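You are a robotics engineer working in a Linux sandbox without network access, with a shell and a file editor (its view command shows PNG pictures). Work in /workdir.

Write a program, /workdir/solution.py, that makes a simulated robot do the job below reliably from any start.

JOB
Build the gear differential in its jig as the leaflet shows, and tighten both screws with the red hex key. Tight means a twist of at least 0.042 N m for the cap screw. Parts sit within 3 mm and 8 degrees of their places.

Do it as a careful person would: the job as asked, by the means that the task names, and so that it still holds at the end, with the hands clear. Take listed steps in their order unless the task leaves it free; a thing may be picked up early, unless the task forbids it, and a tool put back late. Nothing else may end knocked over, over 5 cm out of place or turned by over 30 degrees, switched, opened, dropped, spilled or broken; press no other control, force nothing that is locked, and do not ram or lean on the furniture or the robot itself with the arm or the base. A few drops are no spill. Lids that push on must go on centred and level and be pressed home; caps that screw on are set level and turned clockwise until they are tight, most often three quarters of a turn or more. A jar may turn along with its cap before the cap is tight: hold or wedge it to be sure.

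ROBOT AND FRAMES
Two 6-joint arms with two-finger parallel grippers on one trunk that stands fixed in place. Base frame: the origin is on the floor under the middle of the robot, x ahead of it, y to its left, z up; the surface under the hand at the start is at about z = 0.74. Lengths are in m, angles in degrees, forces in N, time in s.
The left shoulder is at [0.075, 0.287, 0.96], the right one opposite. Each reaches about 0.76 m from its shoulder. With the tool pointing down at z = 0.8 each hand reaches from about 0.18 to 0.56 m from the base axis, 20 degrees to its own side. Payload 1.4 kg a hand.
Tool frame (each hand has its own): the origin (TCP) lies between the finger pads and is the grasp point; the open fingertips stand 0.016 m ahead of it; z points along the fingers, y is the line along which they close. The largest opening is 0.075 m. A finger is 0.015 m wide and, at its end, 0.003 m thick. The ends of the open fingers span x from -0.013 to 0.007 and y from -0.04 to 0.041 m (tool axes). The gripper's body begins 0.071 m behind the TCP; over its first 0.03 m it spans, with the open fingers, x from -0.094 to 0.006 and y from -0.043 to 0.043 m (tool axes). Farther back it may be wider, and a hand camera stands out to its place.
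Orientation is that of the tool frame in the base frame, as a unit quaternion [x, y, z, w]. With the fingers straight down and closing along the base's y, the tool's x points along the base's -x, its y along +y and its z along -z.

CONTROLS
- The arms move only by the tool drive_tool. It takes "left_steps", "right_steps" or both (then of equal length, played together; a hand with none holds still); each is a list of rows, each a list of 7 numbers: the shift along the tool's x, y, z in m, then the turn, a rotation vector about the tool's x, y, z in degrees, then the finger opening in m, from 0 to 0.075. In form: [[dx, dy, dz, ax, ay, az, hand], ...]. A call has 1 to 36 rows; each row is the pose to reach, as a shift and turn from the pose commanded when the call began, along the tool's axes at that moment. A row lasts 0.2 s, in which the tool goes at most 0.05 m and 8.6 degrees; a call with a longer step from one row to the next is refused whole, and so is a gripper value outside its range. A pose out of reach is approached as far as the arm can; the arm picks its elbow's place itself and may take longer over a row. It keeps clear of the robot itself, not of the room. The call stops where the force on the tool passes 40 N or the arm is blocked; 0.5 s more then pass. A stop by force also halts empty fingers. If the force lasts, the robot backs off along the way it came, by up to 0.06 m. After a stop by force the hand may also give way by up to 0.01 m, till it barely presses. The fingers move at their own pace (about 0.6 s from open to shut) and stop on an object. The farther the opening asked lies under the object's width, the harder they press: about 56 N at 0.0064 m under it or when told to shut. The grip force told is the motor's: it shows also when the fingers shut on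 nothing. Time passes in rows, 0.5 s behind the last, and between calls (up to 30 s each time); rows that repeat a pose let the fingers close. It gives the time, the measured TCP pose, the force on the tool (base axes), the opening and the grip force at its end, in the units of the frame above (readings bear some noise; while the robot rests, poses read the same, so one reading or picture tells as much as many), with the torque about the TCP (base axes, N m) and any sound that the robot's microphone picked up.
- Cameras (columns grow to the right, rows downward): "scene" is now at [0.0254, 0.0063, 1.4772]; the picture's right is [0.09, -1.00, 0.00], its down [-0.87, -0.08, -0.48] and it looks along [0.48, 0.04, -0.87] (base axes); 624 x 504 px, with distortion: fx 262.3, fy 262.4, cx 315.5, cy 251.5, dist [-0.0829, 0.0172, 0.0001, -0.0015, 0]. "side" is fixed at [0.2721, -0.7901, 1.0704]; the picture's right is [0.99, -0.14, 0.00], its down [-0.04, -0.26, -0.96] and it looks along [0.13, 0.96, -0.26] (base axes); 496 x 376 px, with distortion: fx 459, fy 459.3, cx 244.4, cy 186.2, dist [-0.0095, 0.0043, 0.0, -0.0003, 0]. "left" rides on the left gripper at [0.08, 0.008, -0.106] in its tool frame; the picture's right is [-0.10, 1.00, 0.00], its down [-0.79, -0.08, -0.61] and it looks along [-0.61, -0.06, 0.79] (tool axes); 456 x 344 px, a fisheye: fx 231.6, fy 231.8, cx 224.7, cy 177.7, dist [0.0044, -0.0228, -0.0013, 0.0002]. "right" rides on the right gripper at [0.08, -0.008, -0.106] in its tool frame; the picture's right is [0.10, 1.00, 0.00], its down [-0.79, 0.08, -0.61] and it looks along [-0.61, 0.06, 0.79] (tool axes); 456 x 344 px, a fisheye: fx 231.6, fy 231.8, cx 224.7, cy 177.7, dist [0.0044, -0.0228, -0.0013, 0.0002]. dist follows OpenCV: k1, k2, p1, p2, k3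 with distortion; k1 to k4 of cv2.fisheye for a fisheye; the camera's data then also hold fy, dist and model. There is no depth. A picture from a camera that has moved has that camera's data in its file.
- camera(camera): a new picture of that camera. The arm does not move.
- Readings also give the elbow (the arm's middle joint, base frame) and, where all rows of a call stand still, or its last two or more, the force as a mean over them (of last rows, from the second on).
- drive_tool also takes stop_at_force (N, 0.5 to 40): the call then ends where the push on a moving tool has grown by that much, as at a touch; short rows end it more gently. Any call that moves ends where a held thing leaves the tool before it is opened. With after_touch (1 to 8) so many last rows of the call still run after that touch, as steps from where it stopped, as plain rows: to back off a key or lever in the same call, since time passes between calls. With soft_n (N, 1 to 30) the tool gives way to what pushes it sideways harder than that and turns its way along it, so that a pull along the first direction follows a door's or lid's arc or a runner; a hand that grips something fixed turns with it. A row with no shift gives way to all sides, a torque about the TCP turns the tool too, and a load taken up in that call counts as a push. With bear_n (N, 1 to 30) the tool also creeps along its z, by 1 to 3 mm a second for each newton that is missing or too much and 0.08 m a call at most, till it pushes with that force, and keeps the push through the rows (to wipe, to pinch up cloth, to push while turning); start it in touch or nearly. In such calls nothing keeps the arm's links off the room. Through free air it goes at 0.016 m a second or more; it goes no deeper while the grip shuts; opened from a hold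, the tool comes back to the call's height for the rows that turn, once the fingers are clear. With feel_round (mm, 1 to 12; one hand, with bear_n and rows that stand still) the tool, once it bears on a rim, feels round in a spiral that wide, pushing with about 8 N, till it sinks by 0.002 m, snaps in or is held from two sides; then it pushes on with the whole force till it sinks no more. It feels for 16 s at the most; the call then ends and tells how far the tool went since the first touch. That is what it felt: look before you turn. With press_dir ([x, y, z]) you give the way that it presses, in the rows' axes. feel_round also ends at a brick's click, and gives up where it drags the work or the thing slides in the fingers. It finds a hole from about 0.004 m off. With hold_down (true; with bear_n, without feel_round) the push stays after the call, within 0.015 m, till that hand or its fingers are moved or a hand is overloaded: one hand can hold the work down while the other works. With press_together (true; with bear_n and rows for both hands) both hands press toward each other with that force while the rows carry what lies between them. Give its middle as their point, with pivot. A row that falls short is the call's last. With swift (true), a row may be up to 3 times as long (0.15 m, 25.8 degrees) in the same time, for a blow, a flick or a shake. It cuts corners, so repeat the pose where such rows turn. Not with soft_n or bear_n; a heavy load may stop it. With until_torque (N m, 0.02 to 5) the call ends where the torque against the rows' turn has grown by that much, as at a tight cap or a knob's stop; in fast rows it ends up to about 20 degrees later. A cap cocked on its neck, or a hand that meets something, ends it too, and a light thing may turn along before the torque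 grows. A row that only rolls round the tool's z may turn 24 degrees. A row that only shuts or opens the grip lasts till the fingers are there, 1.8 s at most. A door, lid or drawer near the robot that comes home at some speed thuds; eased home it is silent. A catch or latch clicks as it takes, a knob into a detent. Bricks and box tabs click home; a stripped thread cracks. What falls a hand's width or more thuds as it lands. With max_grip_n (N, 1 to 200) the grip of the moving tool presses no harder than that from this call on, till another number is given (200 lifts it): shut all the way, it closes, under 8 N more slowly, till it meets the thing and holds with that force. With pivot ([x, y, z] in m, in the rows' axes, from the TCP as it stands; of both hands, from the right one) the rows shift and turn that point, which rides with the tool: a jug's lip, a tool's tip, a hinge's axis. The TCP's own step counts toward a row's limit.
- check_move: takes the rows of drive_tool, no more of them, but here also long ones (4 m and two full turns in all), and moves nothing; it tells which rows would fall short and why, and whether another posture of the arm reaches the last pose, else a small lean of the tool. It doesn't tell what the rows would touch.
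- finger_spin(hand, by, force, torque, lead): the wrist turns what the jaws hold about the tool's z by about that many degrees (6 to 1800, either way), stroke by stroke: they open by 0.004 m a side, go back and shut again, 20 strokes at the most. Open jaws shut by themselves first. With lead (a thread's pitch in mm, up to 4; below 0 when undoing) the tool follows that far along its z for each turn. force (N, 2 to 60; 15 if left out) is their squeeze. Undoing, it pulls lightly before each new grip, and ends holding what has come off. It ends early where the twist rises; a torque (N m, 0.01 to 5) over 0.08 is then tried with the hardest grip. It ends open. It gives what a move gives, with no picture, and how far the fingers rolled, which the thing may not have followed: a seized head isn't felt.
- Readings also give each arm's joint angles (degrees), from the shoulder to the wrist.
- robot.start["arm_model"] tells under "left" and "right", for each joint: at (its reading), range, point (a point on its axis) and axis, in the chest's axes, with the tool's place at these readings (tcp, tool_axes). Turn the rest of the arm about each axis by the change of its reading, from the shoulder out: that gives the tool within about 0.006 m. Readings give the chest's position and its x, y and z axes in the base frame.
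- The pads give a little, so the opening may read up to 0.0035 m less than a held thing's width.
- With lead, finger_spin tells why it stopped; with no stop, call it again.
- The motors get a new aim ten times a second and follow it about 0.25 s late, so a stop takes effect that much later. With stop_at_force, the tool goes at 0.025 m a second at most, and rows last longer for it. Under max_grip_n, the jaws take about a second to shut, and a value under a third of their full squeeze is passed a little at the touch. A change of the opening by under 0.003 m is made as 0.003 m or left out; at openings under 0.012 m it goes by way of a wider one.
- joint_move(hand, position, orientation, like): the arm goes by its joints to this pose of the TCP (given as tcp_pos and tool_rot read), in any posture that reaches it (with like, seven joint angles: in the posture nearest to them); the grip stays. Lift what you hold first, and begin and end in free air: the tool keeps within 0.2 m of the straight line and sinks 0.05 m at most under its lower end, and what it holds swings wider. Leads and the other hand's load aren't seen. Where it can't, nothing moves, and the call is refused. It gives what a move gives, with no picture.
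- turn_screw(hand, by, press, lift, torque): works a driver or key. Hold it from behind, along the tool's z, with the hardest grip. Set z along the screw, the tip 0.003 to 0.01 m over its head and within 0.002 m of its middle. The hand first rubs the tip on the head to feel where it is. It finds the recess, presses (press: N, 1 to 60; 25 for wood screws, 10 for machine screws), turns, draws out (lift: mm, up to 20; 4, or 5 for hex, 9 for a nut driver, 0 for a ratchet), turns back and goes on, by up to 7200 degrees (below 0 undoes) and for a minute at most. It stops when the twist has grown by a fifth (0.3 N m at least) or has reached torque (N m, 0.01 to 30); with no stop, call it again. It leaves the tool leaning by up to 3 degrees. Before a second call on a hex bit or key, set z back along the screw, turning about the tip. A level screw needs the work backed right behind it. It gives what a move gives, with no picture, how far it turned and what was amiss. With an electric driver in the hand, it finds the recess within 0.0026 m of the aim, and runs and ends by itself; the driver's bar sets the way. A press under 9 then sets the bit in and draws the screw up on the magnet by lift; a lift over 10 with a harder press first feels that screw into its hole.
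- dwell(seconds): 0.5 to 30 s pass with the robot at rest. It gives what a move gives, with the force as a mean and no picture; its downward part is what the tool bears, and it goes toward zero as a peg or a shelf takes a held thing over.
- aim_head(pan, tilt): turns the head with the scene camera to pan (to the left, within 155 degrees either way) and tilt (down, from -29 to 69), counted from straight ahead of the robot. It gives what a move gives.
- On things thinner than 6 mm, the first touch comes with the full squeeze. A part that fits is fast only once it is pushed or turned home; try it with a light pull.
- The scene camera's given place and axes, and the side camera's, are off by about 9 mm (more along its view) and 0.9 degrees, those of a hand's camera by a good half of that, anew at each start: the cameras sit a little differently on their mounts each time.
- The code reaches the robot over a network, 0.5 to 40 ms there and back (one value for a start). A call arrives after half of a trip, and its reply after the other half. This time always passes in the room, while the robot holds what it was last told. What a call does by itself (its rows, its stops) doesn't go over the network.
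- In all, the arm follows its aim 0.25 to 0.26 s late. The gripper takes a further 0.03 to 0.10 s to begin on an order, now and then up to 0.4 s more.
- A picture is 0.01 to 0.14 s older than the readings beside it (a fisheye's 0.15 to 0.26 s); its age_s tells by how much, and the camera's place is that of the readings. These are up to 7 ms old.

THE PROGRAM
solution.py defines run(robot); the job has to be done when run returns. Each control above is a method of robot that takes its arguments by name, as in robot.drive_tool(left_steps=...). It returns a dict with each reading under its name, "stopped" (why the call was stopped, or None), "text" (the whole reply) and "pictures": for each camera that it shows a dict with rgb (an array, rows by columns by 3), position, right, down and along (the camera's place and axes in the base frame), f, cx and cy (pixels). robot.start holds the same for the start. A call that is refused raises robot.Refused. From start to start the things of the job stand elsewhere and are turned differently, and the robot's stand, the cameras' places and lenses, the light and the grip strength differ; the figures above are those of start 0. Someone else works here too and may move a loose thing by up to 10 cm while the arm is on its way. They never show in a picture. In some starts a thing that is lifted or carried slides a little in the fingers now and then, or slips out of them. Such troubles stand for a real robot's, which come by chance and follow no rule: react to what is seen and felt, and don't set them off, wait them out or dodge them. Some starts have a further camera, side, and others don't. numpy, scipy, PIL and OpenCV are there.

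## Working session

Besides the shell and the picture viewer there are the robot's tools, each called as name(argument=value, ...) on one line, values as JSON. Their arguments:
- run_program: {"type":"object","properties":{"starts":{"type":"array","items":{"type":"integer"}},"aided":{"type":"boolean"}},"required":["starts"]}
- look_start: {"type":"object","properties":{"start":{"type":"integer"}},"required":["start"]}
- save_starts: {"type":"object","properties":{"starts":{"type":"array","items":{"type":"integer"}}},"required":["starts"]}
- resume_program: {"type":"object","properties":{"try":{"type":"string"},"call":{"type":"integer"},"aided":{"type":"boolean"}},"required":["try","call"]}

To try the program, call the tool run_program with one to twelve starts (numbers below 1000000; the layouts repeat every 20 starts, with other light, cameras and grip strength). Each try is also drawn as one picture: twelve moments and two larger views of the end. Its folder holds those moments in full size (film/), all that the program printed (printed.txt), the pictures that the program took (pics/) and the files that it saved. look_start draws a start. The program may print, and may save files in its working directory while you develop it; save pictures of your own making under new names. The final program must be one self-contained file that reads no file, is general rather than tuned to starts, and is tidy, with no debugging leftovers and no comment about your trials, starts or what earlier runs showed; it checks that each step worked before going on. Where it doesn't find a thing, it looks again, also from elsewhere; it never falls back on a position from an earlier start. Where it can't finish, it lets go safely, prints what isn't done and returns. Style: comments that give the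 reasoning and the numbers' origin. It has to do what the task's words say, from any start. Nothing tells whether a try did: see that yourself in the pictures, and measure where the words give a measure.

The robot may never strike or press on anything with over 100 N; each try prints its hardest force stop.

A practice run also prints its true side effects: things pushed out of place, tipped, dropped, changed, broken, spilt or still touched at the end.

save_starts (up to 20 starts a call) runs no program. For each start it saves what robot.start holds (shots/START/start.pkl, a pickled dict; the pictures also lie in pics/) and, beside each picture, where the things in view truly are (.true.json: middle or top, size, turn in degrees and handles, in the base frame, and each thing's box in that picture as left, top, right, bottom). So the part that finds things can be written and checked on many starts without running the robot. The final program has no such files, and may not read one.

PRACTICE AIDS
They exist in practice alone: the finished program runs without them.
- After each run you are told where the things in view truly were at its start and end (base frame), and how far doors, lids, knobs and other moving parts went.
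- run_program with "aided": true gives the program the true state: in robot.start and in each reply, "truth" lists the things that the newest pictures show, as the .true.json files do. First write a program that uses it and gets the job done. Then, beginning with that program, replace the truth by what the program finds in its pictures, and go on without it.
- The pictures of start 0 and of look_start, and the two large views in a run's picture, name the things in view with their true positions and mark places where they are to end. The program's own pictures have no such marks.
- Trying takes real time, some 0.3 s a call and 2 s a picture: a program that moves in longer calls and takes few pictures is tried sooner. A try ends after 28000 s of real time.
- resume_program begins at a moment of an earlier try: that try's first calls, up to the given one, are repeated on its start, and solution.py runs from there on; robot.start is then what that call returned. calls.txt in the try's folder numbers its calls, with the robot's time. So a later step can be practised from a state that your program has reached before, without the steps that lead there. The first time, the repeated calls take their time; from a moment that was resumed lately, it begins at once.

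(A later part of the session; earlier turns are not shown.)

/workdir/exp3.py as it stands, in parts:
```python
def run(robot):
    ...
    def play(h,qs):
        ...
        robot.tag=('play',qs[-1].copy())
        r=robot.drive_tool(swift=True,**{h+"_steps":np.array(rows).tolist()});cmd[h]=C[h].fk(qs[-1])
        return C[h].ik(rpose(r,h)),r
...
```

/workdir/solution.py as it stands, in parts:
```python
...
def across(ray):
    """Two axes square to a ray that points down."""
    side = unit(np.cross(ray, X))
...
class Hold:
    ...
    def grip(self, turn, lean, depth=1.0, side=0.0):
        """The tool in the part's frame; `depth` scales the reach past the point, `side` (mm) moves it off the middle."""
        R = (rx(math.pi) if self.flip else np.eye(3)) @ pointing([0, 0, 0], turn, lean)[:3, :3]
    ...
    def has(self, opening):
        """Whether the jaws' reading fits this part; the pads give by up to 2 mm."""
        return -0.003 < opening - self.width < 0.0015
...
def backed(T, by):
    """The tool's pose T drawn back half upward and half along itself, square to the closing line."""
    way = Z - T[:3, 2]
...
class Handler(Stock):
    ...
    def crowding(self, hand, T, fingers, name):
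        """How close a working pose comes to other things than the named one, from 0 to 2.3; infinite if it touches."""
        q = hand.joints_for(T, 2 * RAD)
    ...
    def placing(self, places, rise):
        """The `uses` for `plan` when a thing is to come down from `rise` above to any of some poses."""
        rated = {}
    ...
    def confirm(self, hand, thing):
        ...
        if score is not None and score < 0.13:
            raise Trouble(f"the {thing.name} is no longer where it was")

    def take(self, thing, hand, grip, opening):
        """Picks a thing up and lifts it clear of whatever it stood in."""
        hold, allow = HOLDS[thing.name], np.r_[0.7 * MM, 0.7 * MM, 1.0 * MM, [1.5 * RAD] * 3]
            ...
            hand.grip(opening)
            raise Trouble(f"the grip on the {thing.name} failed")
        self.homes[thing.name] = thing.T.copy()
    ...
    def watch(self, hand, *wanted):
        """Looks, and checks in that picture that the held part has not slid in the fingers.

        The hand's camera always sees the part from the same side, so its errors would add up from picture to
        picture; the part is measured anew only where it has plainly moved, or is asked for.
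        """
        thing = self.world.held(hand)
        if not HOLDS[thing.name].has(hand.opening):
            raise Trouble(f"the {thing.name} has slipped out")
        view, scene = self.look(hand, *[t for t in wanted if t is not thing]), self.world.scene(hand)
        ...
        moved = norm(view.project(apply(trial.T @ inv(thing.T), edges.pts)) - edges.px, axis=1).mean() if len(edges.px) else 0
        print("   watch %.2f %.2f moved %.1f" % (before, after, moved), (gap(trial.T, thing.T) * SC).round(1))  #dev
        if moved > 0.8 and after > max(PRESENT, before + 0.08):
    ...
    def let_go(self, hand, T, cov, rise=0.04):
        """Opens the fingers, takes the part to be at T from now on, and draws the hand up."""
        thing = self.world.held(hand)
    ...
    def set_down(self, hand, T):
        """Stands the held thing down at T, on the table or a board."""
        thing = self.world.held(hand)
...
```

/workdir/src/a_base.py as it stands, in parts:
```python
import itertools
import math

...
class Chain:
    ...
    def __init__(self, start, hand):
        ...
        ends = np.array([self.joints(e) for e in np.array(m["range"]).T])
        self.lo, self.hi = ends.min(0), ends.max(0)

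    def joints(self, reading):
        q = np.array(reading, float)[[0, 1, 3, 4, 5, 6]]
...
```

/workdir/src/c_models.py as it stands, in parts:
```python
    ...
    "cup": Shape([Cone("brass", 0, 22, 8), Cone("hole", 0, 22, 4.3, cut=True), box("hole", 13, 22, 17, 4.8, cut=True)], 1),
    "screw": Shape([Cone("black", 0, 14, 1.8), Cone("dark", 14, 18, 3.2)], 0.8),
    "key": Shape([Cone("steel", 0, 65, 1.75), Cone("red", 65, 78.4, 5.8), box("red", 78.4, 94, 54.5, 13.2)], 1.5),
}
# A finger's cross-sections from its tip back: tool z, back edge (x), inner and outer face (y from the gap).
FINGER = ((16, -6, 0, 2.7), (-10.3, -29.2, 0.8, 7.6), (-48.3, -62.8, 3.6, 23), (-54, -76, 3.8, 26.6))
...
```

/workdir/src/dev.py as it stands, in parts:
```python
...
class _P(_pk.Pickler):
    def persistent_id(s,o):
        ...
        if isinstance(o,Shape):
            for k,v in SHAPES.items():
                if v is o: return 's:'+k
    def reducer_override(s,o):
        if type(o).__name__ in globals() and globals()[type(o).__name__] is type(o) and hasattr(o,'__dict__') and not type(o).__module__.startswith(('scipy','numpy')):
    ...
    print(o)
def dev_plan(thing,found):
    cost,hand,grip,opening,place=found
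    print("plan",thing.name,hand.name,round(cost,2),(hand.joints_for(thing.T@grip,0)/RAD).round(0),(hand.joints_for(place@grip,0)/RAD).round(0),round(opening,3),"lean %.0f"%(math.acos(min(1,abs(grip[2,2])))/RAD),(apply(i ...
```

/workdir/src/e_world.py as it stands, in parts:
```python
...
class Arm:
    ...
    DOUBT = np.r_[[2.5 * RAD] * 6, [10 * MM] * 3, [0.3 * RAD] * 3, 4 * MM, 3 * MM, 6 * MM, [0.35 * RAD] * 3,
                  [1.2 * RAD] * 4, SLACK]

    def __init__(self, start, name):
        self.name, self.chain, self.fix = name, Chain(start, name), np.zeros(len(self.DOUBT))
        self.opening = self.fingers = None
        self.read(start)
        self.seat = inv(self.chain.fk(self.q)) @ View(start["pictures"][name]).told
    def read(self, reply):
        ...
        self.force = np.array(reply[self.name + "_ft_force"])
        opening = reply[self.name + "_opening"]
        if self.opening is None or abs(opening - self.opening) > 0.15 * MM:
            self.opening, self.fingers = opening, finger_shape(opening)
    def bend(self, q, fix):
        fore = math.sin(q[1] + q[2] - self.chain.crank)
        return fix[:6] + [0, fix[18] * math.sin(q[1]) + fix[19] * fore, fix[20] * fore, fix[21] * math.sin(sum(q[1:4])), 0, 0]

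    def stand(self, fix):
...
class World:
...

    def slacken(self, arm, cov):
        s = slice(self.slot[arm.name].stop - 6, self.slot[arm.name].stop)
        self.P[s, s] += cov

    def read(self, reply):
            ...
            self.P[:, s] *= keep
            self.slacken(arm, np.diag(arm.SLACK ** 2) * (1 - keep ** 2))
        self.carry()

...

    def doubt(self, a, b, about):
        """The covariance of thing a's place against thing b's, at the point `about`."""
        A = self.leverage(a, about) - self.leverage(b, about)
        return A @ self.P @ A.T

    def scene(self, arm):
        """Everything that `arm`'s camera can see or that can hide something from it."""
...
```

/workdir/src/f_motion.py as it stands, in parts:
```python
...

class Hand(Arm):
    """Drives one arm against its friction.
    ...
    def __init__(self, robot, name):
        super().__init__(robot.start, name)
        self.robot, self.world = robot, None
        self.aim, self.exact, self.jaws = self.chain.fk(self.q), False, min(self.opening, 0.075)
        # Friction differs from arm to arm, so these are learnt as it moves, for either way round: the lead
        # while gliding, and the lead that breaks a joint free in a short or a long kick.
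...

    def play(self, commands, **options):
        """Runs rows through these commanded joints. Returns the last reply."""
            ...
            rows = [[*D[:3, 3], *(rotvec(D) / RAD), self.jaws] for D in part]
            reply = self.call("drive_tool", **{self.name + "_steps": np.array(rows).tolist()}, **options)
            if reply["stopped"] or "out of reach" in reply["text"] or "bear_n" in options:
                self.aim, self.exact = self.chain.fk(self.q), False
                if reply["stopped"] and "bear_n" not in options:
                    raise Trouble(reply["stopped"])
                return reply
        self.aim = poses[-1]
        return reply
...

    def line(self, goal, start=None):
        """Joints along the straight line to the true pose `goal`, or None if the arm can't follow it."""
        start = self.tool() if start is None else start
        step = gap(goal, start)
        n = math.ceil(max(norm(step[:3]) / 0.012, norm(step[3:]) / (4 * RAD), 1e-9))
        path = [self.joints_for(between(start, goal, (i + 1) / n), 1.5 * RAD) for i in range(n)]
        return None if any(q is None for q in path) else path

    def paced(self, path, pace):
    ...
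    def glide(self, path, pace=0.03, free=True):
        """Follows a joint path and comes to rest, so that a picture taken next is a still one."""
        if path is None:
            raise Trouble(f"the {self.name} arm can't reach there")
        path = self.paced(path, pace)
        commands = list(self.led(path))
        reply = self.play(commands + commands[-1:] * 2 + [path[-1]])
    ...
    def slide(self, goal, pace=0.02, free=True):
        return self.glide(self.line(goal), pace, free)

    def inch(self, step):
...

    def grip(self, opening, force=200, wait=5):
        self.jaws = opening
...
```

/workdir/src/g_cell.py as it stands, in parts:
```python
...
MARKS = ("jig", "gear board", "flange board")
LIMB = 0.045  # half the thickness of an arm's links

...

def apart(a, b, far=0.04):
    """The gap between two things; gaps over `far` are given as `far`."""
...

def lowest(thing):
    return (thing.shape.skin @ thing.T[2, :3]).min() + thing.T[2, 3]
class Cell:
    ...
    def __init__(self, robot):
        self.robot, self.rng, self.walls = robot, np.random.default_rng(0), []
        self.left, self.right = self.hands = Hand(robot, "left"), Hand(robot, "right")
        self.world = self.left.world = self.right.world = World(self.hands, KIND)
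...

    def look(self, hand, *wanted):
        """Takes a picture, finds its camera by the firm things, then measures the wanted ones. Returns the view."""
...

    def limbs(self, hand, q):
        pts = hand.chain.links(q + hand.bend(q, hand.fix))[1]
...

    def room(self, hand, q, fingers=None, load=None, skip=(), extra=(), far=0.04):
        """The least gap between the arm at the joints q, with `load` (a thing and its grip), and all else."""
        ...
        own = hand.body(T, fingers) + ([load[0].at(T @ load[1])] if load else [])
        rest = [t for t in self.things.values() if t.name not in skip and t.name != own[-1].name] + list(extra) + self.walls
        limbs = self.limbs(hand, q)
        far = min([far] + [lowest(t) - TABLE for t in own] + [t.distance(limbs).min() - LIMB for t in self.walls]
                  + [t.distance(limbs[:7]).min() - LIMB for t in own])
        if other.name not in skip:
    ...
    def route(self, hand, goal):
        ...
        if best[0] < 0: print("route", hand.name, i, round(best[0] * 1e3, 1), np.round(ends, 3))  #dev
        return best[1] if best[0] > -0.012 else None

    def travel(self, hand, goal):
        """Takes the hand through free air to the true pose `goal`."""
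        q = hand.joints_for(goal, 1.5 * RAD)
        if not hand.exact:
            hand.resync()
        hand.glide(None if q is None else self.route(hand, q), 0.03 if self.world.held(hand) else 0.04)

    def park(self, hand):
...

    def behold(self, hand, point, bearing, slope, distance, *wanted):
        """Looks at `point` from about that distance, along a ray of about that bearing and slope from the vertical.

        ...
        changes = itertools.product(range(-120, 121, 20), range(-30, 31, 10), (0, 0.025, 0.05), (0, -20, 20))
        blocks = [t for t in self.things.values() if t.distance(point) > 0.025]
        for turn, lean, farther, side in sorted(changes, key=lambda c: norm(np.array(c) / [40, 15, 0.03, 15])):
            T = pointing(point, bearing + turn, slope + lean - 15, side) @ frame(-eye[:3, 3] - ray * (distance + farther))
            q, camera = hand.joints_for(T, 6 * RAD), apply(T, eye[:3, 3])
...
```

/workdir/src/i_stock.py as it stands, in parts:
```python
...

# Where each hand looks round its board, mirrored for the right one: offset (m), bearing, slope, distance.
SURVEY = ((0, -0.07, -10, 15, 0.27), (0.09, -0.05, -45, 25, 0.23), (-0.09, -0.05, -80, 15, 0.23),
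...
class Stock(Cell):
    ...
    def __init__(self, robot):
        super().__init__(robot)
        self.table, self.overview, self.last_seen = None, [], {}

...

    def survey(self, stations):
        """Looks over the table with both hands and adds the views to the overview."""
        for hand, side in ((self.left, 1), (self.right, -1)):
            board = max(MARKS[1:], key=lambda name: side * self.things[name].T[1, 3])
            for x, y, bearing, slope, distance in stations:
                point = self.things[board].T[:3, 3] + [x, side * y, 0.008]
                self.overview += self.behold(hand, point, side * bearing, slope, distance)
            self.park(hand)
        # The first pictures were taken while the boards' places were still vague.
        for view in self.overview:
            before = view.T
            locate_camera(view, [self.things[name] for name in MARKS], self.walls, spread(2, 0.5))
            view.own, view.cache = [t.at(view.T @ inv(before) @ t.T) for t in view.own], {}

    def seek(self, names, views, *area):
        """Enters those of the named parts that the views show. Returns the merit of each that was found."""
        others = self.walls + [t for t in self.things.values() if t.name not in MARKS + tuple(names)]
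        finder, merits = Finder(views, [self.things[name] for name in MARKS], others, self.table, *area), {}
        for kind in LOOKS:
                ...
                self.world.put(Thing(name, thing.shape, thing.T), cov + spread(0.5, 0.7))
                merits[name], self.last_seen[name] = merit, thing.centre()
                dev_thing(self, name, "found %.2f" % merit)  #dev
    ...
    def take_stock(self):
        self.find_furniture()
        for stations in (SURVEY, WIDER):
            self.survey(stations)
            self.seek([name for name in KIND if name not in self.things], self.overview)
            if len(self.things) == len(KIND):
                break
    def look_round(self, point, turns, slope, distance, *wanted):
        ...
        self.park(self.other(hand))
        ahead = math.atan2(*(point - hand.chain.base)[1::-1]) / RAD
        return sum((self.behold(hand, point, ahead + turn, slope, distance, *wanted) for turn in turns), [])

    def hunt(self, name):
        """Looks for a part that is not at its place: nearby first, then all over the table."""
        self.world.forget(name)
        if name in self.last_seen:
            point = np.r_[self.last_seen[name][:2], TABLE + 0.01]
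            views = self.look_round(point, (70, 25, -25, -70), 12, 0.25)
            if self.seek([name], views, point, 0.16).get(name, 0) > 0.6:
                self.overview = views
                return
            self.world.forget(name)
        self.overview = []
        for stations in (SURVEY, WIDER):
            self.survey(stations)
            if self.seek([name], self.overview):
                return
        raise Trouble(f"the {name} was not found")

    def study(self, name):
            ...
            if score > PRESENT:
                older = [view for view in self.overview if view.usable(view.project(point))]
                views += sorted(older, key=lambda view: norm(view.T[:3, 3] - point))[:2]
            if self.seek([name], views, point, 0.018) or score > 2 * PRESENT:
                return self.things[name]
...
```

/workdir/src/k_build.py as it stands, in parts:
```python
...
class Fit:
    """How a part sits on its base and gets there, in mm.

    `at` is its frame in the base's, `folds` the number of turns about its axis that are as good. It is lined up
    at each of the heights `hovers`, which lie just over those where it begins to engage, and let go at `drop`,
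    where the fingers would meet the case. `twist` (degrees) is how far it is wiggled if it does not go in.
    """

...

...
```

```bash
cd /workdir && mkdir -p old && cp -r src old/src_031 && python3 - <<'E'
import re
def sub(f,a,b,n=1):
    s=open(f).read();assert s.count(a)>=1,(f,a);open(f,'w').write(s.replace(a,b) if n==0 else s.replace(a,b,n))
sub('src/a_base.py','''        self.lo, self.hi = ends.min(0), ends.max(0)
''','''        self.lo, self.hi = ends.min(0), ends.max(0)
        self.hi[0] = 73 * RAD  # swung farther inward, the forearm would meet the trunk
''')
f='src/e_world.py'
sub(f,'''                  [1.2 * RAD] * 4, SLACK]
''','''                  [0.8 * RAD] * 4, SLACK]
''')
sub(f,'''        self.opening = self.fingers = None
''','''        self.fix[18:22] = np.array([0.4, 0, 0.4, 1.0]) * RAD  # the usual sag of a level link
        self.opening = self.fingers = None
''')
sub(f,'''        fore = math.sin(q[1] + q[2] - self.chain.crank)
        return fix[:6] + [0, fix[18] * math.sin(q[1]) + fix[19] * fore, fix[20] * fore, fix[21] * math.sin(sum(q[1:4])), 0, 0]
''','''        fore, pitch = math.sin(q[1] + q[2] - self.chain.crank), q[1] + q[2] + q[3]
        return fix[:6] + [0, fix[18] * math.sin(q[1]) + fix[19] * fore, fix[20] * fore,
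                          fix[21] * math.sin(pitch), 0.7 * fix[21] * math.sin(q[4]) * math.cos(pitch), 0]
''')
sub(f,'''    def slacken(self, arm, cov):
        s = slice(self.slot[arm.name].stop - 6, self.slot[arm.name].stop)
        self.P[s, s] += cov
''','''    def shake(self, arm):
        """Widens the doubt about an arm's joint offsets and slack, so that a picture can set them right again."""
        s = self.slot[arm.name]
        self.P[s, s] += np.diag(np.r_[[0.8 * RAD] * 6, np.zeros(16), [4 * MM] * 3, [RAD] * 3] ** 2)

    def state(self):
        return self.P.copy(), [arm.fix.copy() for arm in self.arms], [t.T for t in self.things.values()], dict(self.grips)

    def restore(self, state):
        self.P, fixes, places, self.grips = state
        for arm, fix in zip(self.arms, fixes):
            arm.fix = fix
        for thing, T in zip(self.things.values(), places):
            thing.T = T
''')
sub(f,'''            self.slacken(arm, np.diag(arm.SLACK ** 2) * (1 - keep ** 2))
''','''            self.P[s, s] += np.diag(arm.SLACK ** 2) * (1 - keep ** 2)
''')
sub(f,'''    def doubt(self, a, b, about):
        """The covariance of thing a's place against thing b's, at the point `about`."""
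        A = self.leverage(a, about) - self.leverage(b, about)
        return A @ self.P @ A.T

''','')
f='src/f_motion.py'
sub(f,'''            if reply["stopped"] or "out of reach" in reply["text"] or "bear_n" in options:
                self.aim, self.exact = self.chain.fk(self.q), False
                if reply["stopped"] and "bear_n" not in options:
                    raise Trouble(reply["stopped"])
                return reply
''','''            if reply["stopped"] or "out of reach" in reply["text"]:
                self.aim, self.exact = self.chain.fk(self.q), False
                raise Trouble(reply["stopped"] or f"the {self.name} arm fell short")
''')
sub(f,'def play(self, commands, **options):','def play(self, commands):')
sub(f,'.tolist()}, **options)','.tolist()})')
sub(f,'''    def line(self, goal, start=None):
        """Joints along the straight line to the true pose `goal`, or None if the arm can't follow it."""
        start = self.tool() if start is None else start
        step = gap(goal, start)
        n = math.ceil(max(norm(step[:3]) / 0.012, norm(step[3:]) / (4 * RAD), 1e-9))
        path = [self.joints_for(between(start, goal, (i + 1) / n), 1.5 * RAD) for i in range(n)]
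        return None if any(q is None for q in path) else path
''','''    def follow(self, poses):
        """The joints for a row of true poses."""
        path = [self.joints_for(T, 1.5 * RAD) for T in poses]
        if any(q is None for q in path):
            raise Trouble(f"the {self.name} arm can't reach there")
        return np.array(path)

    def line(self, goal):
        """True poses along the straight line from here to `goal`."""
        start = self.tool()
        step = gap(goal, start)
        n = math.ceil(max(norm(step[:3]) / 0.008, norm(step[3:]) / (4 * RAD), 1e-9))
        return [between(start, goal, (i + 1) / n) for i in range(n)]
''')
sub(f,'''        if path is None:
            raise Trouble(f"the {self.name} arm can't reach there")
        path = self.paced(path, pace)
''','''        path = self.paced(path, pace)
''')
sub(f,'''        return self.glide(self.line(goal), pace, free)
''','''        return self.glide(self.follow(self.line(goal)), pace, free)

    def withdraw(self, goal):
        """Slides toward `goal` as far as the arm can."""
        poses = list(itertools.takewhile(lambda T: self.joints_for(T, 1.5 * RAD) is not None, self.line(goal)))
        if poses:
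            self.glide(self.follow(poses), 0.01, False)
''')
sub(f,'''    def grip(self, opening''','''    def downward(self, point):
        """How a point that rides on the tool moves as the shoulder joint alone turns by a radian."""
        _, pts, axes = self.chain.links(self.q)
        return np.cross(axes[1], point - pts[1])

    def touch_down(self, point, depth, force):
        """Lowers a point on the tool by `depth` and bears on with `force`.

        Joints that start together break free at different moments, which sends the tool a millimetre astray.
        The shoulder alone keeps to its arc.
        """
        q, tip = self.q, apply(inv(self.tool()), point)
        step = np.eye(6)[1] * (self.band[1, 1] - depth / self.downward(point)[2])
        self.play([q + step + self.lead(q, -push * Z, tip) for push in (force / 3, force)])

    def press_round(self, T, point, angles, force):
        """Takes the tool from the pose T round the vertical through a point on it, bearing down there."""
        path, tip = self.follow(turned(T, point, angle) for angle in angles), apply(inv(T), point)
        commands = [command + self.lead(q, -force * Z, tip) for q, command in zip(path[1:], self.led(path))]
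        self.play(commands + commands[-1:])

    def grip(self, opening''')
sub(f,'''class Hand(Arm):''','''def turned(T, point, angle):
    """T turned about the vertical through a point."""
    return frame(point, rz(angle)) @ frame(-point) @ T


def heading(T):
    return math.atan2(T[1, 0], T[0, 0])


class Hand(Arm):''')
f='src/g_cell.py'
s=open(f).read()
a=s.index('    def look(self, hand, *wanted):');b=s.index('    def limbs(self')
s=s[:a]+'''    def steady(self, hand, view, firm):
        """Finds a picture's camera by firm things. Returns the share of its edges that each visible one shows."""
        view.T, scores = hand.tool() @ hand.eye(), {}
        if self.world.orient(hand, view, firm):
            for thing in firm:
                self.world.last = None  #dev
                scores[thing.name] = self.world.measure(hand, view, thing, FIRM)
                view.last[thing.name] = self.world.last  #dev
        return {name: score for name, score in scores.items() if score is not None}

    def look(self, hand, *wanted):
        """Takes a picture, finds its camera by the firm things, then measures the wanted ones. Returns the view."""
        view, world = self.picture(hand), self.world
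        eye = world.slot[hand.name].start + 12
        if world.P.diagonal()[eye:eye + 3].max() > (0.6 * MM) ** 2 and not world.held(hand):
            world.measure(hand, view, hand.body()[0], 0.4)
        away = {self.things[name]: norm(self.things[name].centre() - view.T[:3, 3]) for name in self.firm}
        firm = [t for t in away if t not in wanted and (t.name in MARKS or away[t] < 0.26)]
        firm.sort(key=lambda t: away[t] / math.sqrt(t.shape.radius))
        view.last = {}  #dev
        before, scores = world.state(), self.steady(hand, view, firm)
        # A poor match may mean that the arm is farther off than was thought, so it gets a wider search.
        if mean(scores) < 0.55:
            first = world.state()
            world.restore(before)
            world.shake(hand)
            wider = self.steady(hand, view, firm)
            print("   relocate", scores and round(mean(scores), 2), round(mean(wider), 2))  #dev
            if mean(wider) > max(FIRM, mean(scores) + 0.1):
                scores = wider
            else:
                world.restore(first)
        view.scores, view.steady = scores, max(scores.values(), default=0) >= FIRM
        # The boards lie loose, so one that fails to match where the jig does may have been pushed.
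        for board in (t for t in firm if scores.get(t.name, 1) < 0.25 and t.name in MARKS and scores.get("jig", 0) > 0.55):
            before = world.state()
            world.loosen(board, spread([10, 10, 0], [0, 0, 5]))
            if (world.measure(hand, view, board, 0.6) or 0) < 0.6:
                world.restore(before)
            else: print("   BOARD MOVED", board.name, world.last[0] * SC)  #dev
        for thing in wanted:
            world.last = None  #dev
            scores[thing.name] = world.measure(hand, view, thing, 0.28 if view.steady else 0.5)
            view.last[thing.name] = world.last  #dev
        view.T, view.own, view.cache = hand.tool() @ hand.eye(), world.scene(hand)[len(self.things):], {}
        dev_look(self, hand, view, wanted)  #dev
        return view

'''+s[b:]
open(f,'w').write(s)
sub(f,'''LIMB = 0.045''','''FIRM = 0.42  # share of its edges that a thing must show for a picture to be steadied by it
LIMB = 0.045''')
sub(f,'''def lowest(thing):''','''def mean(scores):
    return sum(scores.values()) / max(1, len(scores))


def lowest(thing):''')
sub(f,'''    def room(self, hand, q, fingers=None, load=None, skip=(), extra=(), far=0.04):''','''    def room(self, hand, q, fingers=None, load=None, skip=(), far=0.04):''')
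sub(f,''' + list(extra) + self.walls
''',''' + self.walls
        if "key" not in self.things:
            rest.append(Thing("key", KEY_ROOM, self.things["flange board"].T if self.table is not None else frame()))
''')
sub(f,'''        self.robot, self.rng, self.walls = robot, np.random.default_rng(0), []
''','''        self.robot, self.rng, self.table, self.walls = robot, np.random.default_rng(0), None, []
''')
sub(f,'''        q = hand.joints_for(goal, 1.5 * RAD)
        if not hand.exact:
            hand.resync()
        hand.glide(None if q is None else self.route(hand, q), 0.03 if self.world.held(hand) else 0.04)
''','''        if not hand.exact:
            hand.resync()
        hand.glide(self.route(hand, hand.follow([goal])[0]), 0.03 if self.world.held(hand) else 0.04)
''')
sub(f,'''        return best[1] if best[0] > -0.012 else None
''','''        if best[0] < -0.012:
            raise Trouble(f"the {hand.name} arm has no free way")
        return best[1]
''')
sub(f,'''        blocks = [t for t in self.things.values() if t.distance(point) > 0.025]
''','''        blocks = [t for t in [*self.things.values(), *self.other(hand).body()] if t.distance(point) > 0.025]
''')
sub('src/c_models.py','''# A finger's cross''','''# The key is the one part that stands high, so its room is kept clear until it has been found.
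KEY_ROOM = Shape([Cone("red", 8, 104, 30, at=spot(*KEY_TUBE))], 6)
# A finger's cross''')
sub('src/c_models.py','''Shape([Cone("black", 0, 14, 1.8), Cone("dark", 14, 18, 3.2)], 0.8)''','''Shape([Cone("black", 0, 14, 1.7), Cone("dark", 14, 18, 3.1)], 0.8)''')
f='src/i_stock.py'
sub(f,'''        self.table, self.overview, self.last_seen = None, [], {}''','''        self.overview, self.last_seen = [], {}''')
sub(f,'''            if self.seek([name], views, point, 0.018) or score > 2 * PRESENT:''','''            # The search by silhouette knows only parts that lie low, not those on the assembly.
            if lowest(thing) < TABLE + 0.024 and self.seek([name], views, point, 0.018) or score > 2 * PRESENT:''')
E
grep -n "scores" src/*.py | grep -v g_cell
```

```text
src/dev.py:77:    for k,v in view.scores.items():
src/h_find.py:269:            scores = np.array([agreement([Edges(view, t, self.known, 200) for view in views]) for t in spins])
src/h_find.py:270:            peaks = np.argsort(-scores * (scores >= np.maximum(np.roll(scores, 1), np.roll(scores, -1))))[:3]
src/i_stock.py:118:            score = max([view.scores.get(name) or 0 for view in views], default=0)
src/j_handle.py:116:        score = self.look(hand, thing).scores.get(thing.name)
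```

```bash
cd /workdir && python3 - <<'E'
def sub(f,a,b):
    s=open(f).read();assert s.count(a)==1,(f,a,s.count(a));open(f,'w').write(s.replace(a,b))
sub('src/g_cell.py','''        if "key" not in self.things:
            rest.append(Thing("key", KEY_ROOM, self.things["flange board"].T if self.table is not None else frame()))
''','''        if "flange board" in self.things and "key" not in self.things:
            rest.append(Thing("key", KEY_ROOM, self.things["flange board"].T))
''')
sub('src/g_cell.py','self.robot, self.rng, self.table, self.walls = robot, np.random.default_rng(0), None, []','self.robot, self.rng, self.walls = robot, np.random.default_rng(0), []')
f='src/i_stock.py'
sub(f,'self.overview, self.last_seen = [], {}','self.table, self.last_seen, self.sightings = None, {}, {}')
s=open(f).read()
a=s.index('    def survey(self, stations):');b=s.index('    def seek(self')
s=s[:a]+'''    def survey(self, stations):
        """Views over the table with both hands."""
        views = []
        for hand, side in ((self.left, 1), (self.right, -1)):
            board = max(MARKS[1:], key=lambda name: side * self.things[name].T[1, 3])
            self.park(self.other(hand))
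            for x, y, bearing, slope, distance in stations:
                point = self.things[board].T[:3, 3] + [x, side * y, 0.008]
                views += self.behold(hand, point, side * bearing, slope, distance)
        self.park(self.right)
        # The first pictures were taken while the boards' places were still vague.
        for view in views:
            before = view.T
            locate_camera(view, [self.things[name] for name in MARKS], self.walls, spread(2, 0.5))
            view.own, view.cache = [t.at(view.T @ inv(before) @ t.T) for t in view.own], {}
        return views

'''+s[b:]
s=s.replace('''merits[name], self.last_seen[name] = merit, thing.centre()''','''merits[name], self.last_seen[name], self.sightings[name] = merit, thing.centre(), views''')
s=s.replace('''        for stations in (SURVEY, WIDER):
            self.survey(stations)
            self.seek([name for name in KIND if name not in self.things], self.overview)
''','''        views = []
        for stations in (SURVEY, WIDER):
            views += self.survey(stations)
            self.seek([name for name in KIND if name not in self.things], views)
''')
s=s.replace('''> 0.6:
                self.overview = views
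                return
            self.world.forget(name)
        self.overview = []
        for stations in (SURVEY, WIDER):
            self.survey(stations)
            if self.seek([name], self.overview):
''','''> 0.6:
                return
            self.world.forget(name)
        views = []
        for stations in (SURVEY, WIDER):
            views += self.survey(stations)
            if self.seek([name], views):
''')
s=s.replace('older = [view for view in self.overview if','older = [view for view in self.sightings.get(name, ()) if')
open(f,'w').write(s)
E
cat > src/j_handle.py <<'E'


# ---------------------------------------------------------------------------- taking parts

class Hold:
    """A way to hold a part: the point between the pads (mm along its axis), the width there, and how far the
    fingertips reach past that point; the squeeze, and the closing directions that work (degrees).

    Let go on the table within `sway` degrees of upright the part rights itself; it lies at a tilt of `lying`.
    """

    def __init__(self, height, width, past, sway=0, lying=90, force=200, turns=range(0, 360, 15), flip=False):
        self.point, self.width, self.past = height * MM * Z, width * MM, past * MM
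        self.sway, self.lying, self.force, self.turns = sway, lying, force, turns
        self.upright = rx(math.pi) if flip else np.eye(3)
        self.eased = max(self.width + 0.006, 0.014)  # the opening that lets go; under 12 mm the jaws swing wider

    def grip(self, turn, lean, depth=1.0, side=0.0):
        """The tool in the part's frame; `depth` scales the reach past the point, `side` (mm) moves it off the middle."""
        R = self.upright @ pointing([0, 0, 0], turn, lean)[:3, :3]
        return frame(self.point, R) @ frame([side * MM, 0, depth * self.past - 0.016])

    def tilt(self, R):
        """By how many degrees a part turned by R is off upright."""
        return math.acos(np.clip(R[2, :3] @ self.upright[:, 2], -1, 1)) / RAD

    def has(self, opening):
        """Whether the jaws' reading fits this part; the pads give by up to 2 mm."""
        return -0.003 < opening - self.width < 0.0015


HOLDS = {"case": Hold(31, 54, 8, 8), "lower sun": Hold(32, 28, 4.5, 0, 72),
         "cross": Hold(4.7, 27.8, 2.2, 25, turns=range(0, 360, 90)), "upper sun": Hold(9, 8, 8, 15, 108, flip=True),
         "gasket": Hold(0.75, 54.2, 2.5, 25, force=6), "ring": Hold(16.5, 19.4, 5, 20),
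         "first screw": Hold(16, 6.6, 3, 0, 84), "second screw": Hold(16, 6.6, 3, 0, 84),
         "key": Hold(86, 13.2, 20, turns=(0, 180)), "bearing": Hold(4.5, 31.8, 3.5, 25), "cup": Hold(12, 16, 6, 15)}
FALLEN_KEY = Hold(86, 54.5, 5, turns=(90, 270))  # lying flat, only the ends of its handle are free

# Where the full hold has no room, shallower ones and ones by a fingertip's corner may do: depth, side and cost.
VARIANTS = ((1, 0, 0), (0.6, 0, 0.8), (0.6, -3, 1.1), (0.6, 3, 1.1), (0.3, 0, 1.7), (0.3, -3.5, 2), (0.3, 3.5, 2))
LEANS = [*range(-130, -50, 10), *range(-50, 51, 5), *range(60, 131, 10)]

# `grip` is the tool in the part's frame, `opening` the jaws' on the way there, `place` where the part is to go.
Plan = collections.namedtuple("Plan", "cost hand hold grip opening place")


def backed(T, by):
    """The tool's pose T drawn back half upward and half along itself, square to the closing line."""
    way = Z - T[:3, 2]
    return lifted(T, by * unit(way - (way @ T[:3, 1]) * T[:3, 1]))


def likelier(view, old, new, scene):
    """Whether a picture's colours side with a thing's new pose wherever the old one would look different."""
    px = view.project(np.concatenate([apply(t.T, t.shape.skin) for t in (old, new)]))
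    px = np.stack(np.meshgrid(*np.linspace(px.min(0), px.max(0), 70).T), -1).reshape(-1, 2)
    px, rest = px[view.usable(px)], [t for t in scene if t.name != old.name]
    a, b = (trace([t] + rest, view.T[:3, 3], view.rays(px))[1] for t in (old, new))
    differ = norm(a - b, axis=1) > 60
    if differ.sum() < 40:
        return False
    seen = view.sample(px[differ])
    likelier.last = differ.sum(), (norm(seen - b[differ], axis=1) < norm(seen - a[differ], axis=1)).mean()  #dev
    return (norm(seen - b[differ], axis=1) < norm(seen - a[differ], axis=1)).mean() > 0.55


def slid(view, thing, tool, scene):
    """The pose and its covariance if a picture shows that a thing has slid between the pads, else None."""
    axes, before = np.kron(np.eye(2), tool[:3, :3]), agreement([Edges(view, thing, scene)])
    for size in (1, 2.5) if before < 0.3 else (1,):
        trial = thing.at(thing.T)
        slip = axes @ spread([1.5 * size, 0.3, 2 * size], [1, 5 * size, 1]) @ axes.T + spread([0, 0, 2 * size], 0)
        after, cov = fit_thing(trial, [view], scene, slip)
        likelier.last = None  #dev
        sure = after > max(0.35, before + 0.15) and likelier(view, thing, trial, scene)
        if after > before + 0.1 or before < 0.3: print("   watch %.2f %.2f" % (before, after), (gap(trial.T, thing.T) * SC).round(1), likelier.last, "SLIP" * bool(sure))  #dev
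        if sure:
            return trial.T, cov
    return None


class Handler(Stock):
    """Plans grips, picks parts up with them, and puts them down."""

    def __init__(self, robot):
        super().__init__(robot)
        self.homes, self.tried = {}, []

    def strain(self, hand, T, *more):
        """How awkward a working pose is for the arm, from 0; infinite if it or one of `more` is out of reach."""
        q = hand.joints_for(T, 5 * RAD)
        if q is None or any(hand.joints_for(pose, 4 * RAD) is None for pose in more):
            return math.inf
        spare = np.minimum(q - hand.chain.lo, hand.chain.hi - q)
        spare[0], spare[2] = spare[0] + 10 * RAD, q[2] - hand.chain.crank - 15 * RAD
        return (np.maximum(0, 1 - spare / (25 * RAD)) ** 2).sum() + 0.1 * abs(q[5]) + 0.3 * abs(q[4])

    def crowding(self, hand, T, fingers, name):
        """How close a working pose comes to other things than the named one, from 0 to 2.3; infinite if it touches."""
        q = hand.joints_for(T, 2 * RAD)
        room = -1 if q is None else self.room(hand, q, fingers, None, (name, "left", "right"), far=0.009)
        return 1.5 * (math.exp(-room / 0.0025) + math.exp(-room / 0.0007)) if room > 0.0003 else math.inf

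    def plan(self, thing, uses):
        """The cheapest Plan for taking a thing, or None.

        `uses(hand, grip)` lists what the job can do with a grip, each as its cost and the thing's pose at its place.
        Reach is quickly checked and room slowly, so room is checked in the order of the other costs.
        """
        hold = FALLEN_KEY if thing.name == "key" and thing.T[2, 2] < 0.7 else HOLDS[thing.name]
        options, best, least = [], None, 2.0
        for hand, lean, turn in itertools.product(self.hands, LEANS, hold.turns):
            grip = hold.grip(turn, lean)
            T = thing.T @ grip
            if T[2, 2] < -0.4 and abs(T[2, 1]) < 0.62:
                cost = self.strain(hand, T, backed(T, 0.05), lifted(T, 0.04)) + abs(lean) / 25 + 2 * (1 + T[2, 2])
                # A way that was tried before has failed, so one at least 25 degrees from it is preferred.
                cost += sum(1.5 for who, R in self.tried if who is hand and (R * T[:3, :3]).sum() > 2.8)
                options += [(cost + more + variant[2], hand, (turn, lean, *variant[:2]), place)
                            for more, place in (uses(hand, grip) if cost < math.inf else ()) for variant in VARIANTS]
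        openings = {min(0.075, max(0.014, hold.width + gap)): cost for gap, cost in ((0.016, 0), (0.009, 0.3))}
        swept = {opening: finger_shape(hold.width, opening) for opening in [*openings, hold.eased]}
        loose, takes, leaves = finger_shape(hold.width + 0.003), {}, {}

        def taking(hand, T):
            fingers, palm, _ = hand.body(T, loose)
            if apart(fingers, thing, 0.002) > 0.0001 and apart(palm, thing, 0.005) > 0.004:
                for opening, cost in openings.items():
                    cost += self.crowding(hand, T, swept[opening], thing.name)
                    if cost < math.inf and self.crowding(hand, backed(T, 0.016), swept[opening], thing.name) < math.inf:
                        yield cost, opening

        for cost, hand, way, place in sorted(options, key=lambda option: option[0]):
            if best and cost + 0.6 * least > best.cost:
                break
            grip = hold.grip(*way)
            if (hand, way) not in takes:
                takes[hand, way] = min(taking(hand, thing.T @ grip), default=(math.inf, None))
            tight, opening = takes[hand, way]
            if opening:
                key = hand, *(place @ grip).round(4).ravel()
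                if key not in leaves:
                    leaves[key] = self.crowding(hand, place @ grip, swept[hold.eased], thing.name)
                tight += leaves[key]
                least = min(least, tight)
                if cost + tight < (best.cost if best else math.inf):
                    best = Plan(cost + tight, hand, hold, grip, opening, place)
        return best

    def placing(self, places, rise):
        """The `uses` for `plan` when a thing is to come down from `rise` above to any of some poses."""
        rated = {}

        def uses(hand, grip):
            for place in places:
                T = place @ grip
                key = hand, *T.round(4).ravel()
                if key not in rated:
                    rated[key] = self.strain(hand, T, lifted(T, rise))
                if rated[key] < math.inf:
                    yield rated[key], place
        return uses

    def free_spots(self, name):
        """Two bare places on the table, as far from other things as may be, that both hands reach well."""
        xy = np.stack(np.meshgrid(np.arange(0.22, 0.52, 0.02), np.arange(-0.16, 0.17, 0.02)), -1).reshape(-1, 2)
        xy = xy[within(self.table, xy, 0.05)]
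        pts = np.c_[xy, np.full(len(xy), TABLE + 0.005)]
        clear = np.min([norm(xy[:, None] - apply(t.T, t.shape.skin[::3])[:, :2], axis=2).min(1)
                        for t in [*self.things.values(), *self.walls] if t.name != name], 0)
        clear[np.min([self.things[mark].distance(pts) for mark in MARKS], 0) < 0] = 0
        cost = 6 * np.exp(-clear / 0.035) + [sum(min(1.5, self.strain(
            hand, pointing(p + 0.04 * Z, bearing(hand, p)))) for hand in self.hands) for p in pts]
        first = pts[cost.argmin()]
        return first, pts[(cost + 9 * (norm(pts - first, axis=1) < 0.09)).argmin()]

    def resting(self, thing, most=4):
        """The `uses` for `plan` when a thing is to be put on a free spot: upright if that can be done, else lying."""
        hold, spots, rated = HOLDS[thing.name], self.free_spots(thing.name), {}

        def rest(spot, roll, pitch, grip):
            T = pointing(spot, roll, pitch) @ inv(grip)
            return lifted(T, np.r_[(spot - thing.at(T).centre())[:2], TABLE - lowest(thing.at(T))])

        def ways(hand, grip):
            for pitch in range(-60, 61, 5):
                tilt = hold.tilt(pointing(Z, 0, pitch) @ inv(grip))
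                cost = tilt / 25 + 3 * (hold.sway == 0) if tilt < hold.sway + 2.6 else 5 if abs(tilt - hold.lying) < 8 else None
                for i, roll in itertools.product(range(2), range(0, 360, 20)) if cost is not None else ():
                    T = rest(spots[i], roll, pitch, grip) @ grip
                    yield cost + i + 2 * (1 + T[2, 2]) + self.strain(hand, T, lifted(T, 0.04), backed(T, 0.04)), i, roll, pitch

        def uses(hand, grip):
            key = hand, *(grip[2, :3]).round(3)
            if key not in rated:
                # The best way of each quarter turn, as the room may rule some out.
                found = sorted(way for way in ways(hand, grip) if way[0] < math.inf)
                rated[key] = sorted({(way[1], way[2] // 40): way for way in found[::-1]}.values())[:most]
            return [(cost, rest(spots[i], roll, pitch, grip)) for cost, i, roll, pitch in rated[key]]
        return uses

    def confirm(self, hand, thing):
        score = self.look(hand, thing).scores[thing.name]
        if score is not None and score < 0.13:
            raise Trouble(f"the {thing.name} is no longer where it was")

    def take(self, thing, plan):
        """Picks a thing up and lifts it clear of whatever it stood in."""
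        _, hand, hold, grip, opening, _ = plan
        dev_plan(thing, plan)  #dev
        allow, near = np.r_[0.7 * MM, 0.7 * MM, 1.0 * MM, [1.5 * RAD] * 3], min(hold.past, 0.01) + 0.014
        self.park(self.other(hand))
        hand.jaws, hand.hold = opening, hold
        self.tried.append((hand, (thing.T @ grip)[:3, :3]))
        self.travel(hand, backed(thing.T @ grip, 0.045))
        self.confirm(hand, thing)
        hand.slide(backed(thing.T @ grip, near))
        self.confirm(hand, thing)
        hand.settle(backed(thing.T @ grip, near), thing.centre(), allow * [2, 2, 4, 1, 1, 1], 3)
        hand.slide(backed(thing.T @ grip, 0.002), 0.008)
        for _ in range(2):
            self.look(hand, thing)
            hand.settle(thing.T @ grip, apply(thing.T, hold.point), allow)
        hand.grip(0, hold.force)
        print("gripped", hand.opening, (gap(hand.tool(), thing.T @ grip) * SC).round(1))  #dev
        self.homes[thing.name], self.sightings[thing.name] = thing.T.copy(), []
        for board in MARKS[1:]:
            self.world.loosen(self.things[board], spread([0.2, 0.2, 0], [0, 0, 0.1]))
        if not hold.has(hand.opening):
            hand.grip(opening)
            self.world.loosen(thing, spread(1.5, 3))
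            raise Trouble(f"the grip on the {thing.name} failed")

        # The pads centre the part and square it; a round one keeps its turn about its own axis.
        held = inv(hand.tool()) @ thing.T
        point, axis, turn = apply(held, hold.point), held[:3, 2], np.cross(held[:3, :3] @ grip[:3, 1], Y)
        turn -= (turn @ axis) * axis * (len(hold.turns) > 4)
        thing.T = hand.tool() @ frame(point * [1, 0, 1], rot(turn)) @ frame(-point) @ held
        axes = np.kron(np.eye(2), hand.tool()[:3, :3])
        self.world.put(thing, axes @ spread([0.4, 0.5, 0.4], [1.5, 1, 1.5]) @ axes.T, hand)
        self.look(hand, thing)
        hand.withdraw(lifted(hand.tool(), 0.048 if thing.name == "key" else 0.035))
        self.watch(hand, True)
        print("in hand", hand.opening, (gap(inv(hand.tool()) @ thing.T @ grip, np.eye(4)) * SC).round(1))  #dev

    def watch(self, hand, measure=False):
        """Looks, and checks in that picture that the held part has not slid in the fingers.

        The hand's camera always sees the part from the same side, so its errors would add up from picture to
        picture; the part is measured anew only where it has plainly moved, or if that is asked for.
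        """
        thing = self.world.held(hand)
        if not hand.hold.has(hand.opening):
            raise Trouble(f"the {thing.name} has slipped out")
        view = self.look(hand)
        moved = slid(view, thing, hand.tool(), self.world.scene(hand))
        if moved:
            thing.T, hand.unsure = moved[0], True
            self.world.put(thing, moved[1] + spread(0.2, 0.5), hand)
        elif measure:
            self.world.measure(hand, view, thing, PRESENT)
        view.cache = {}

    def observe(self, hand, point):
        """Has the other hand look at the held part near `point`; the holding hand's camera can't tell its distance."""
        thing, other = self.world.held(hand), self.other(hand)
        self.watch(hand)
        ray, cov = unit(thing.centre() - (hand.tool() @ hand.eye())[:3, 3]), spread(0.4, [1, 1, 0.5])
        cov[:3, :3] += np.outer(ray, ray) * (2 * MM) ** 2
        self.world.loosen(thing, cov)
        before = self.world.grips[thing.name][1]  #dev
        for turn in (0, -35, 35):
            views = self.behold(other, point, bearing(other, point) + turn, 55, 0.2, thing)
            if views and (views[0].scores[thing.name] or 0) > 0.35:
                break
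        self.watch(hand, True)
        print("   observed", (gap(thing.T, hand.tool() @ before) * SC).round(1), "at point", ((apply(thing.T @ inv(hand.tool() @ before), point) - point) * 1e3).round(1))  #dev
        self.park(other)
        hand.unsure = False

    def let_go(self, hand, T, cov, rise=0.04):
        """Opens the fingers, takes the part to be at T from now on, and draws the hand up."""
        thing = self.world.held(hand)
        hand.grip(hand.hold.eased)
        thing.T, hand.unsure = T.copy(), False
        self.world.put(thing, cov)
        self.last_seen[thing.name] = thing.centre()
        hand.withdraw(backed(hand.tool(), rise))

    def set_down(self, hand, T):
        """Stands the held thing down at T, on the table or a board."""
        thing = self.world.held(hand)

        def goal(up):
            return lifted(T @ inv(self.world.grips[thing.name][1]), up)

        self.travel(hand, goal(0.035))
        self.watch(hand)
        hand.slide(goal(0.005), 0.01)
        self.watch(hand)
        hand.settle(goal(0.003), T[:3, 3], np.r_[3 * MM, 3 * MM, 1.5 * MM, [1.5 * RAD] * 3], 4)
        hand.touch_down(thing.centre(), lowest(thing) - lowest(thing.at(T)) + 0.001, 1)
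        print("   set down", (gap(thing.T, T) * SC).round(1))  #dev
        self.let_go(hand, thing.T, spread(2, 5))

    def put_aside(self, hand):
        """Puts the held thing on a free spot, or failing that where it was taken from."""
        thing, grip = self.world.held(hand), inv(self.load(hand)[1])
        fingers = finger_shape(hand.hold.width, hand.hold.eased)
        rests = [(cost + self.crowding(hand, T @ grip, fingers, thing.name), T) for cost, T in self.resting(thing, 12)(hand, grip)]
        self.set_down(hand, min(rests + [(20, self.homes[thing.name])], key=lambda rest: rest[0])[1])
E
cat > src/k_fit.py <<'E'


# ---------------------------------------------------------------------------- putting parts in

class Fit:
    """How a part sits on its base and gets there, in mm.

    `at` is its frame in the base's, `folds` the number of turns about its axis that are as good. It begins to
    engage at each of the `heights` over its seat, and is let go at `drop`, where the fingers would meet the case.
    `twist` (degrees) is how far it is wiggled if it does not go in, `push` (N) how hard it is pressed home.
    """

    def __init__(self, base, at, folds, heights, drop=0, twist=0, push=0):
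        self.base, self.at, self.folds, self.twist, self.push = base, at, folds, twist * RAD, push
        self.heights, self.drop = np.array(heights) * MM, drop * MM


ROUND = 24  # folds that stand for any turn
FITS = {"case": Fit("jig", spot(0, 0, 28.5, 90), 2, [14.3], twist=5),
        "lower sun": Fit("case", spot(0, 0, -10.3), ROUND, [29.8], 24),
        "cross": Fit("case", spot(0, 0, 31.5, 45), 4, [8.8], 5.8, 5),
        "upper sun": Fit("case", spot(0, 0, 73.3) @ frame(R=rx(math.pi)), ROUND, [3], 1.5),
        "gasket": Fit("case", spot(0, 0, 38.3), 4, [5.7], 3),
        "ring": Fit("case", spot(0, 0, 39.8), 4, [33.5, 4.2], twist=4),
        "first screw": Fit("ring", spot(PITCH / MM, 0, -2.3), ROUND, [9.5]),
        "second screw": Fit("ring", spot(PITCH / MM, 0, -2.3, 180), ROUND, [9.5]),
        "bearing": Fit("ring", spot(0, 0, 9.9), ROUND, [11.1], push=20),
        "cup": Fit("ring", spot(0, 0, 21.2), ROUND, [12.3], twist=35, push=15)}
GAP = 2.5 * MM  # a part is lined up this far over where it engages; heights are known to about a millimetre
# Where a part is offered, against the aim, while it does not go in: holes take it from about 0.5 mm off.
OFFERS = [np.zeros(3)] * 2 + [rz((a + 40 * r) * RAD) @ X * r * MM for r in (0.7, 1.4) for a in (0, 180, 60, 240, 120, 300)]


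class Fitter(Handler):
    """Puts the parts in, and checks each."""

    def __init__(self, robot):
        super().__init__(robot)
        self.fits, self.done = dict(FITS), []

    def seat(self, name, fold=0):
        """A part's place on its base as that is known now. The base stands level."""
        fit, base = self.fits[name], self.things[self.fits[name].base]
        T = frame(base.centre(), rz(heading(base.T))) @ frame(-base.shape.mid)
        return T @ fit.at @ frame(R=rz(2 * math.pi * fold / fit.folds))

    def headroom(self, name):
        """The height over its seat at which a part passes 15 mm over all that is built there."""
        seat = self.seat(name)
        top = max([TABLE] + [apply(t.T, t.shape.skin)[:, 2].max() for t in self.things.values()
                             if t.name in self.done and norm((t.centre() - seat[:3, 3])[:2]) < 0.06])
        return 0.015 + max(self.fits[name].heights[0] + GAP, top - lowest(self.things[name].at(seat)))

    def unsettle(self):
        """Allows for the case's play in the jig, a millimetre and two or three degrees, after it was touched."""
        for name in self.firm[len(MARKS):]:
            self.world.loosen(self.things[name], spread([0.5, 0.5, 0.05], [0.05, 0.05, 0.8]))

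    def line_up(self, hand, goal, foot, allow, height=GAP):
        """Brings the tool to `height` over the pose goal(), on the arc along which touch_down will take it there.

        `foot` is the point of the held thing that has to be exact.
        """
        thing = self.world.held(hand)
        for _ in range(2):
            self.watch(hand)
            if hand.unsure:
                self.observe(hand, apply(thing.T, foot))
            point = apply(goal() @ self.load(hand)[1], foot)
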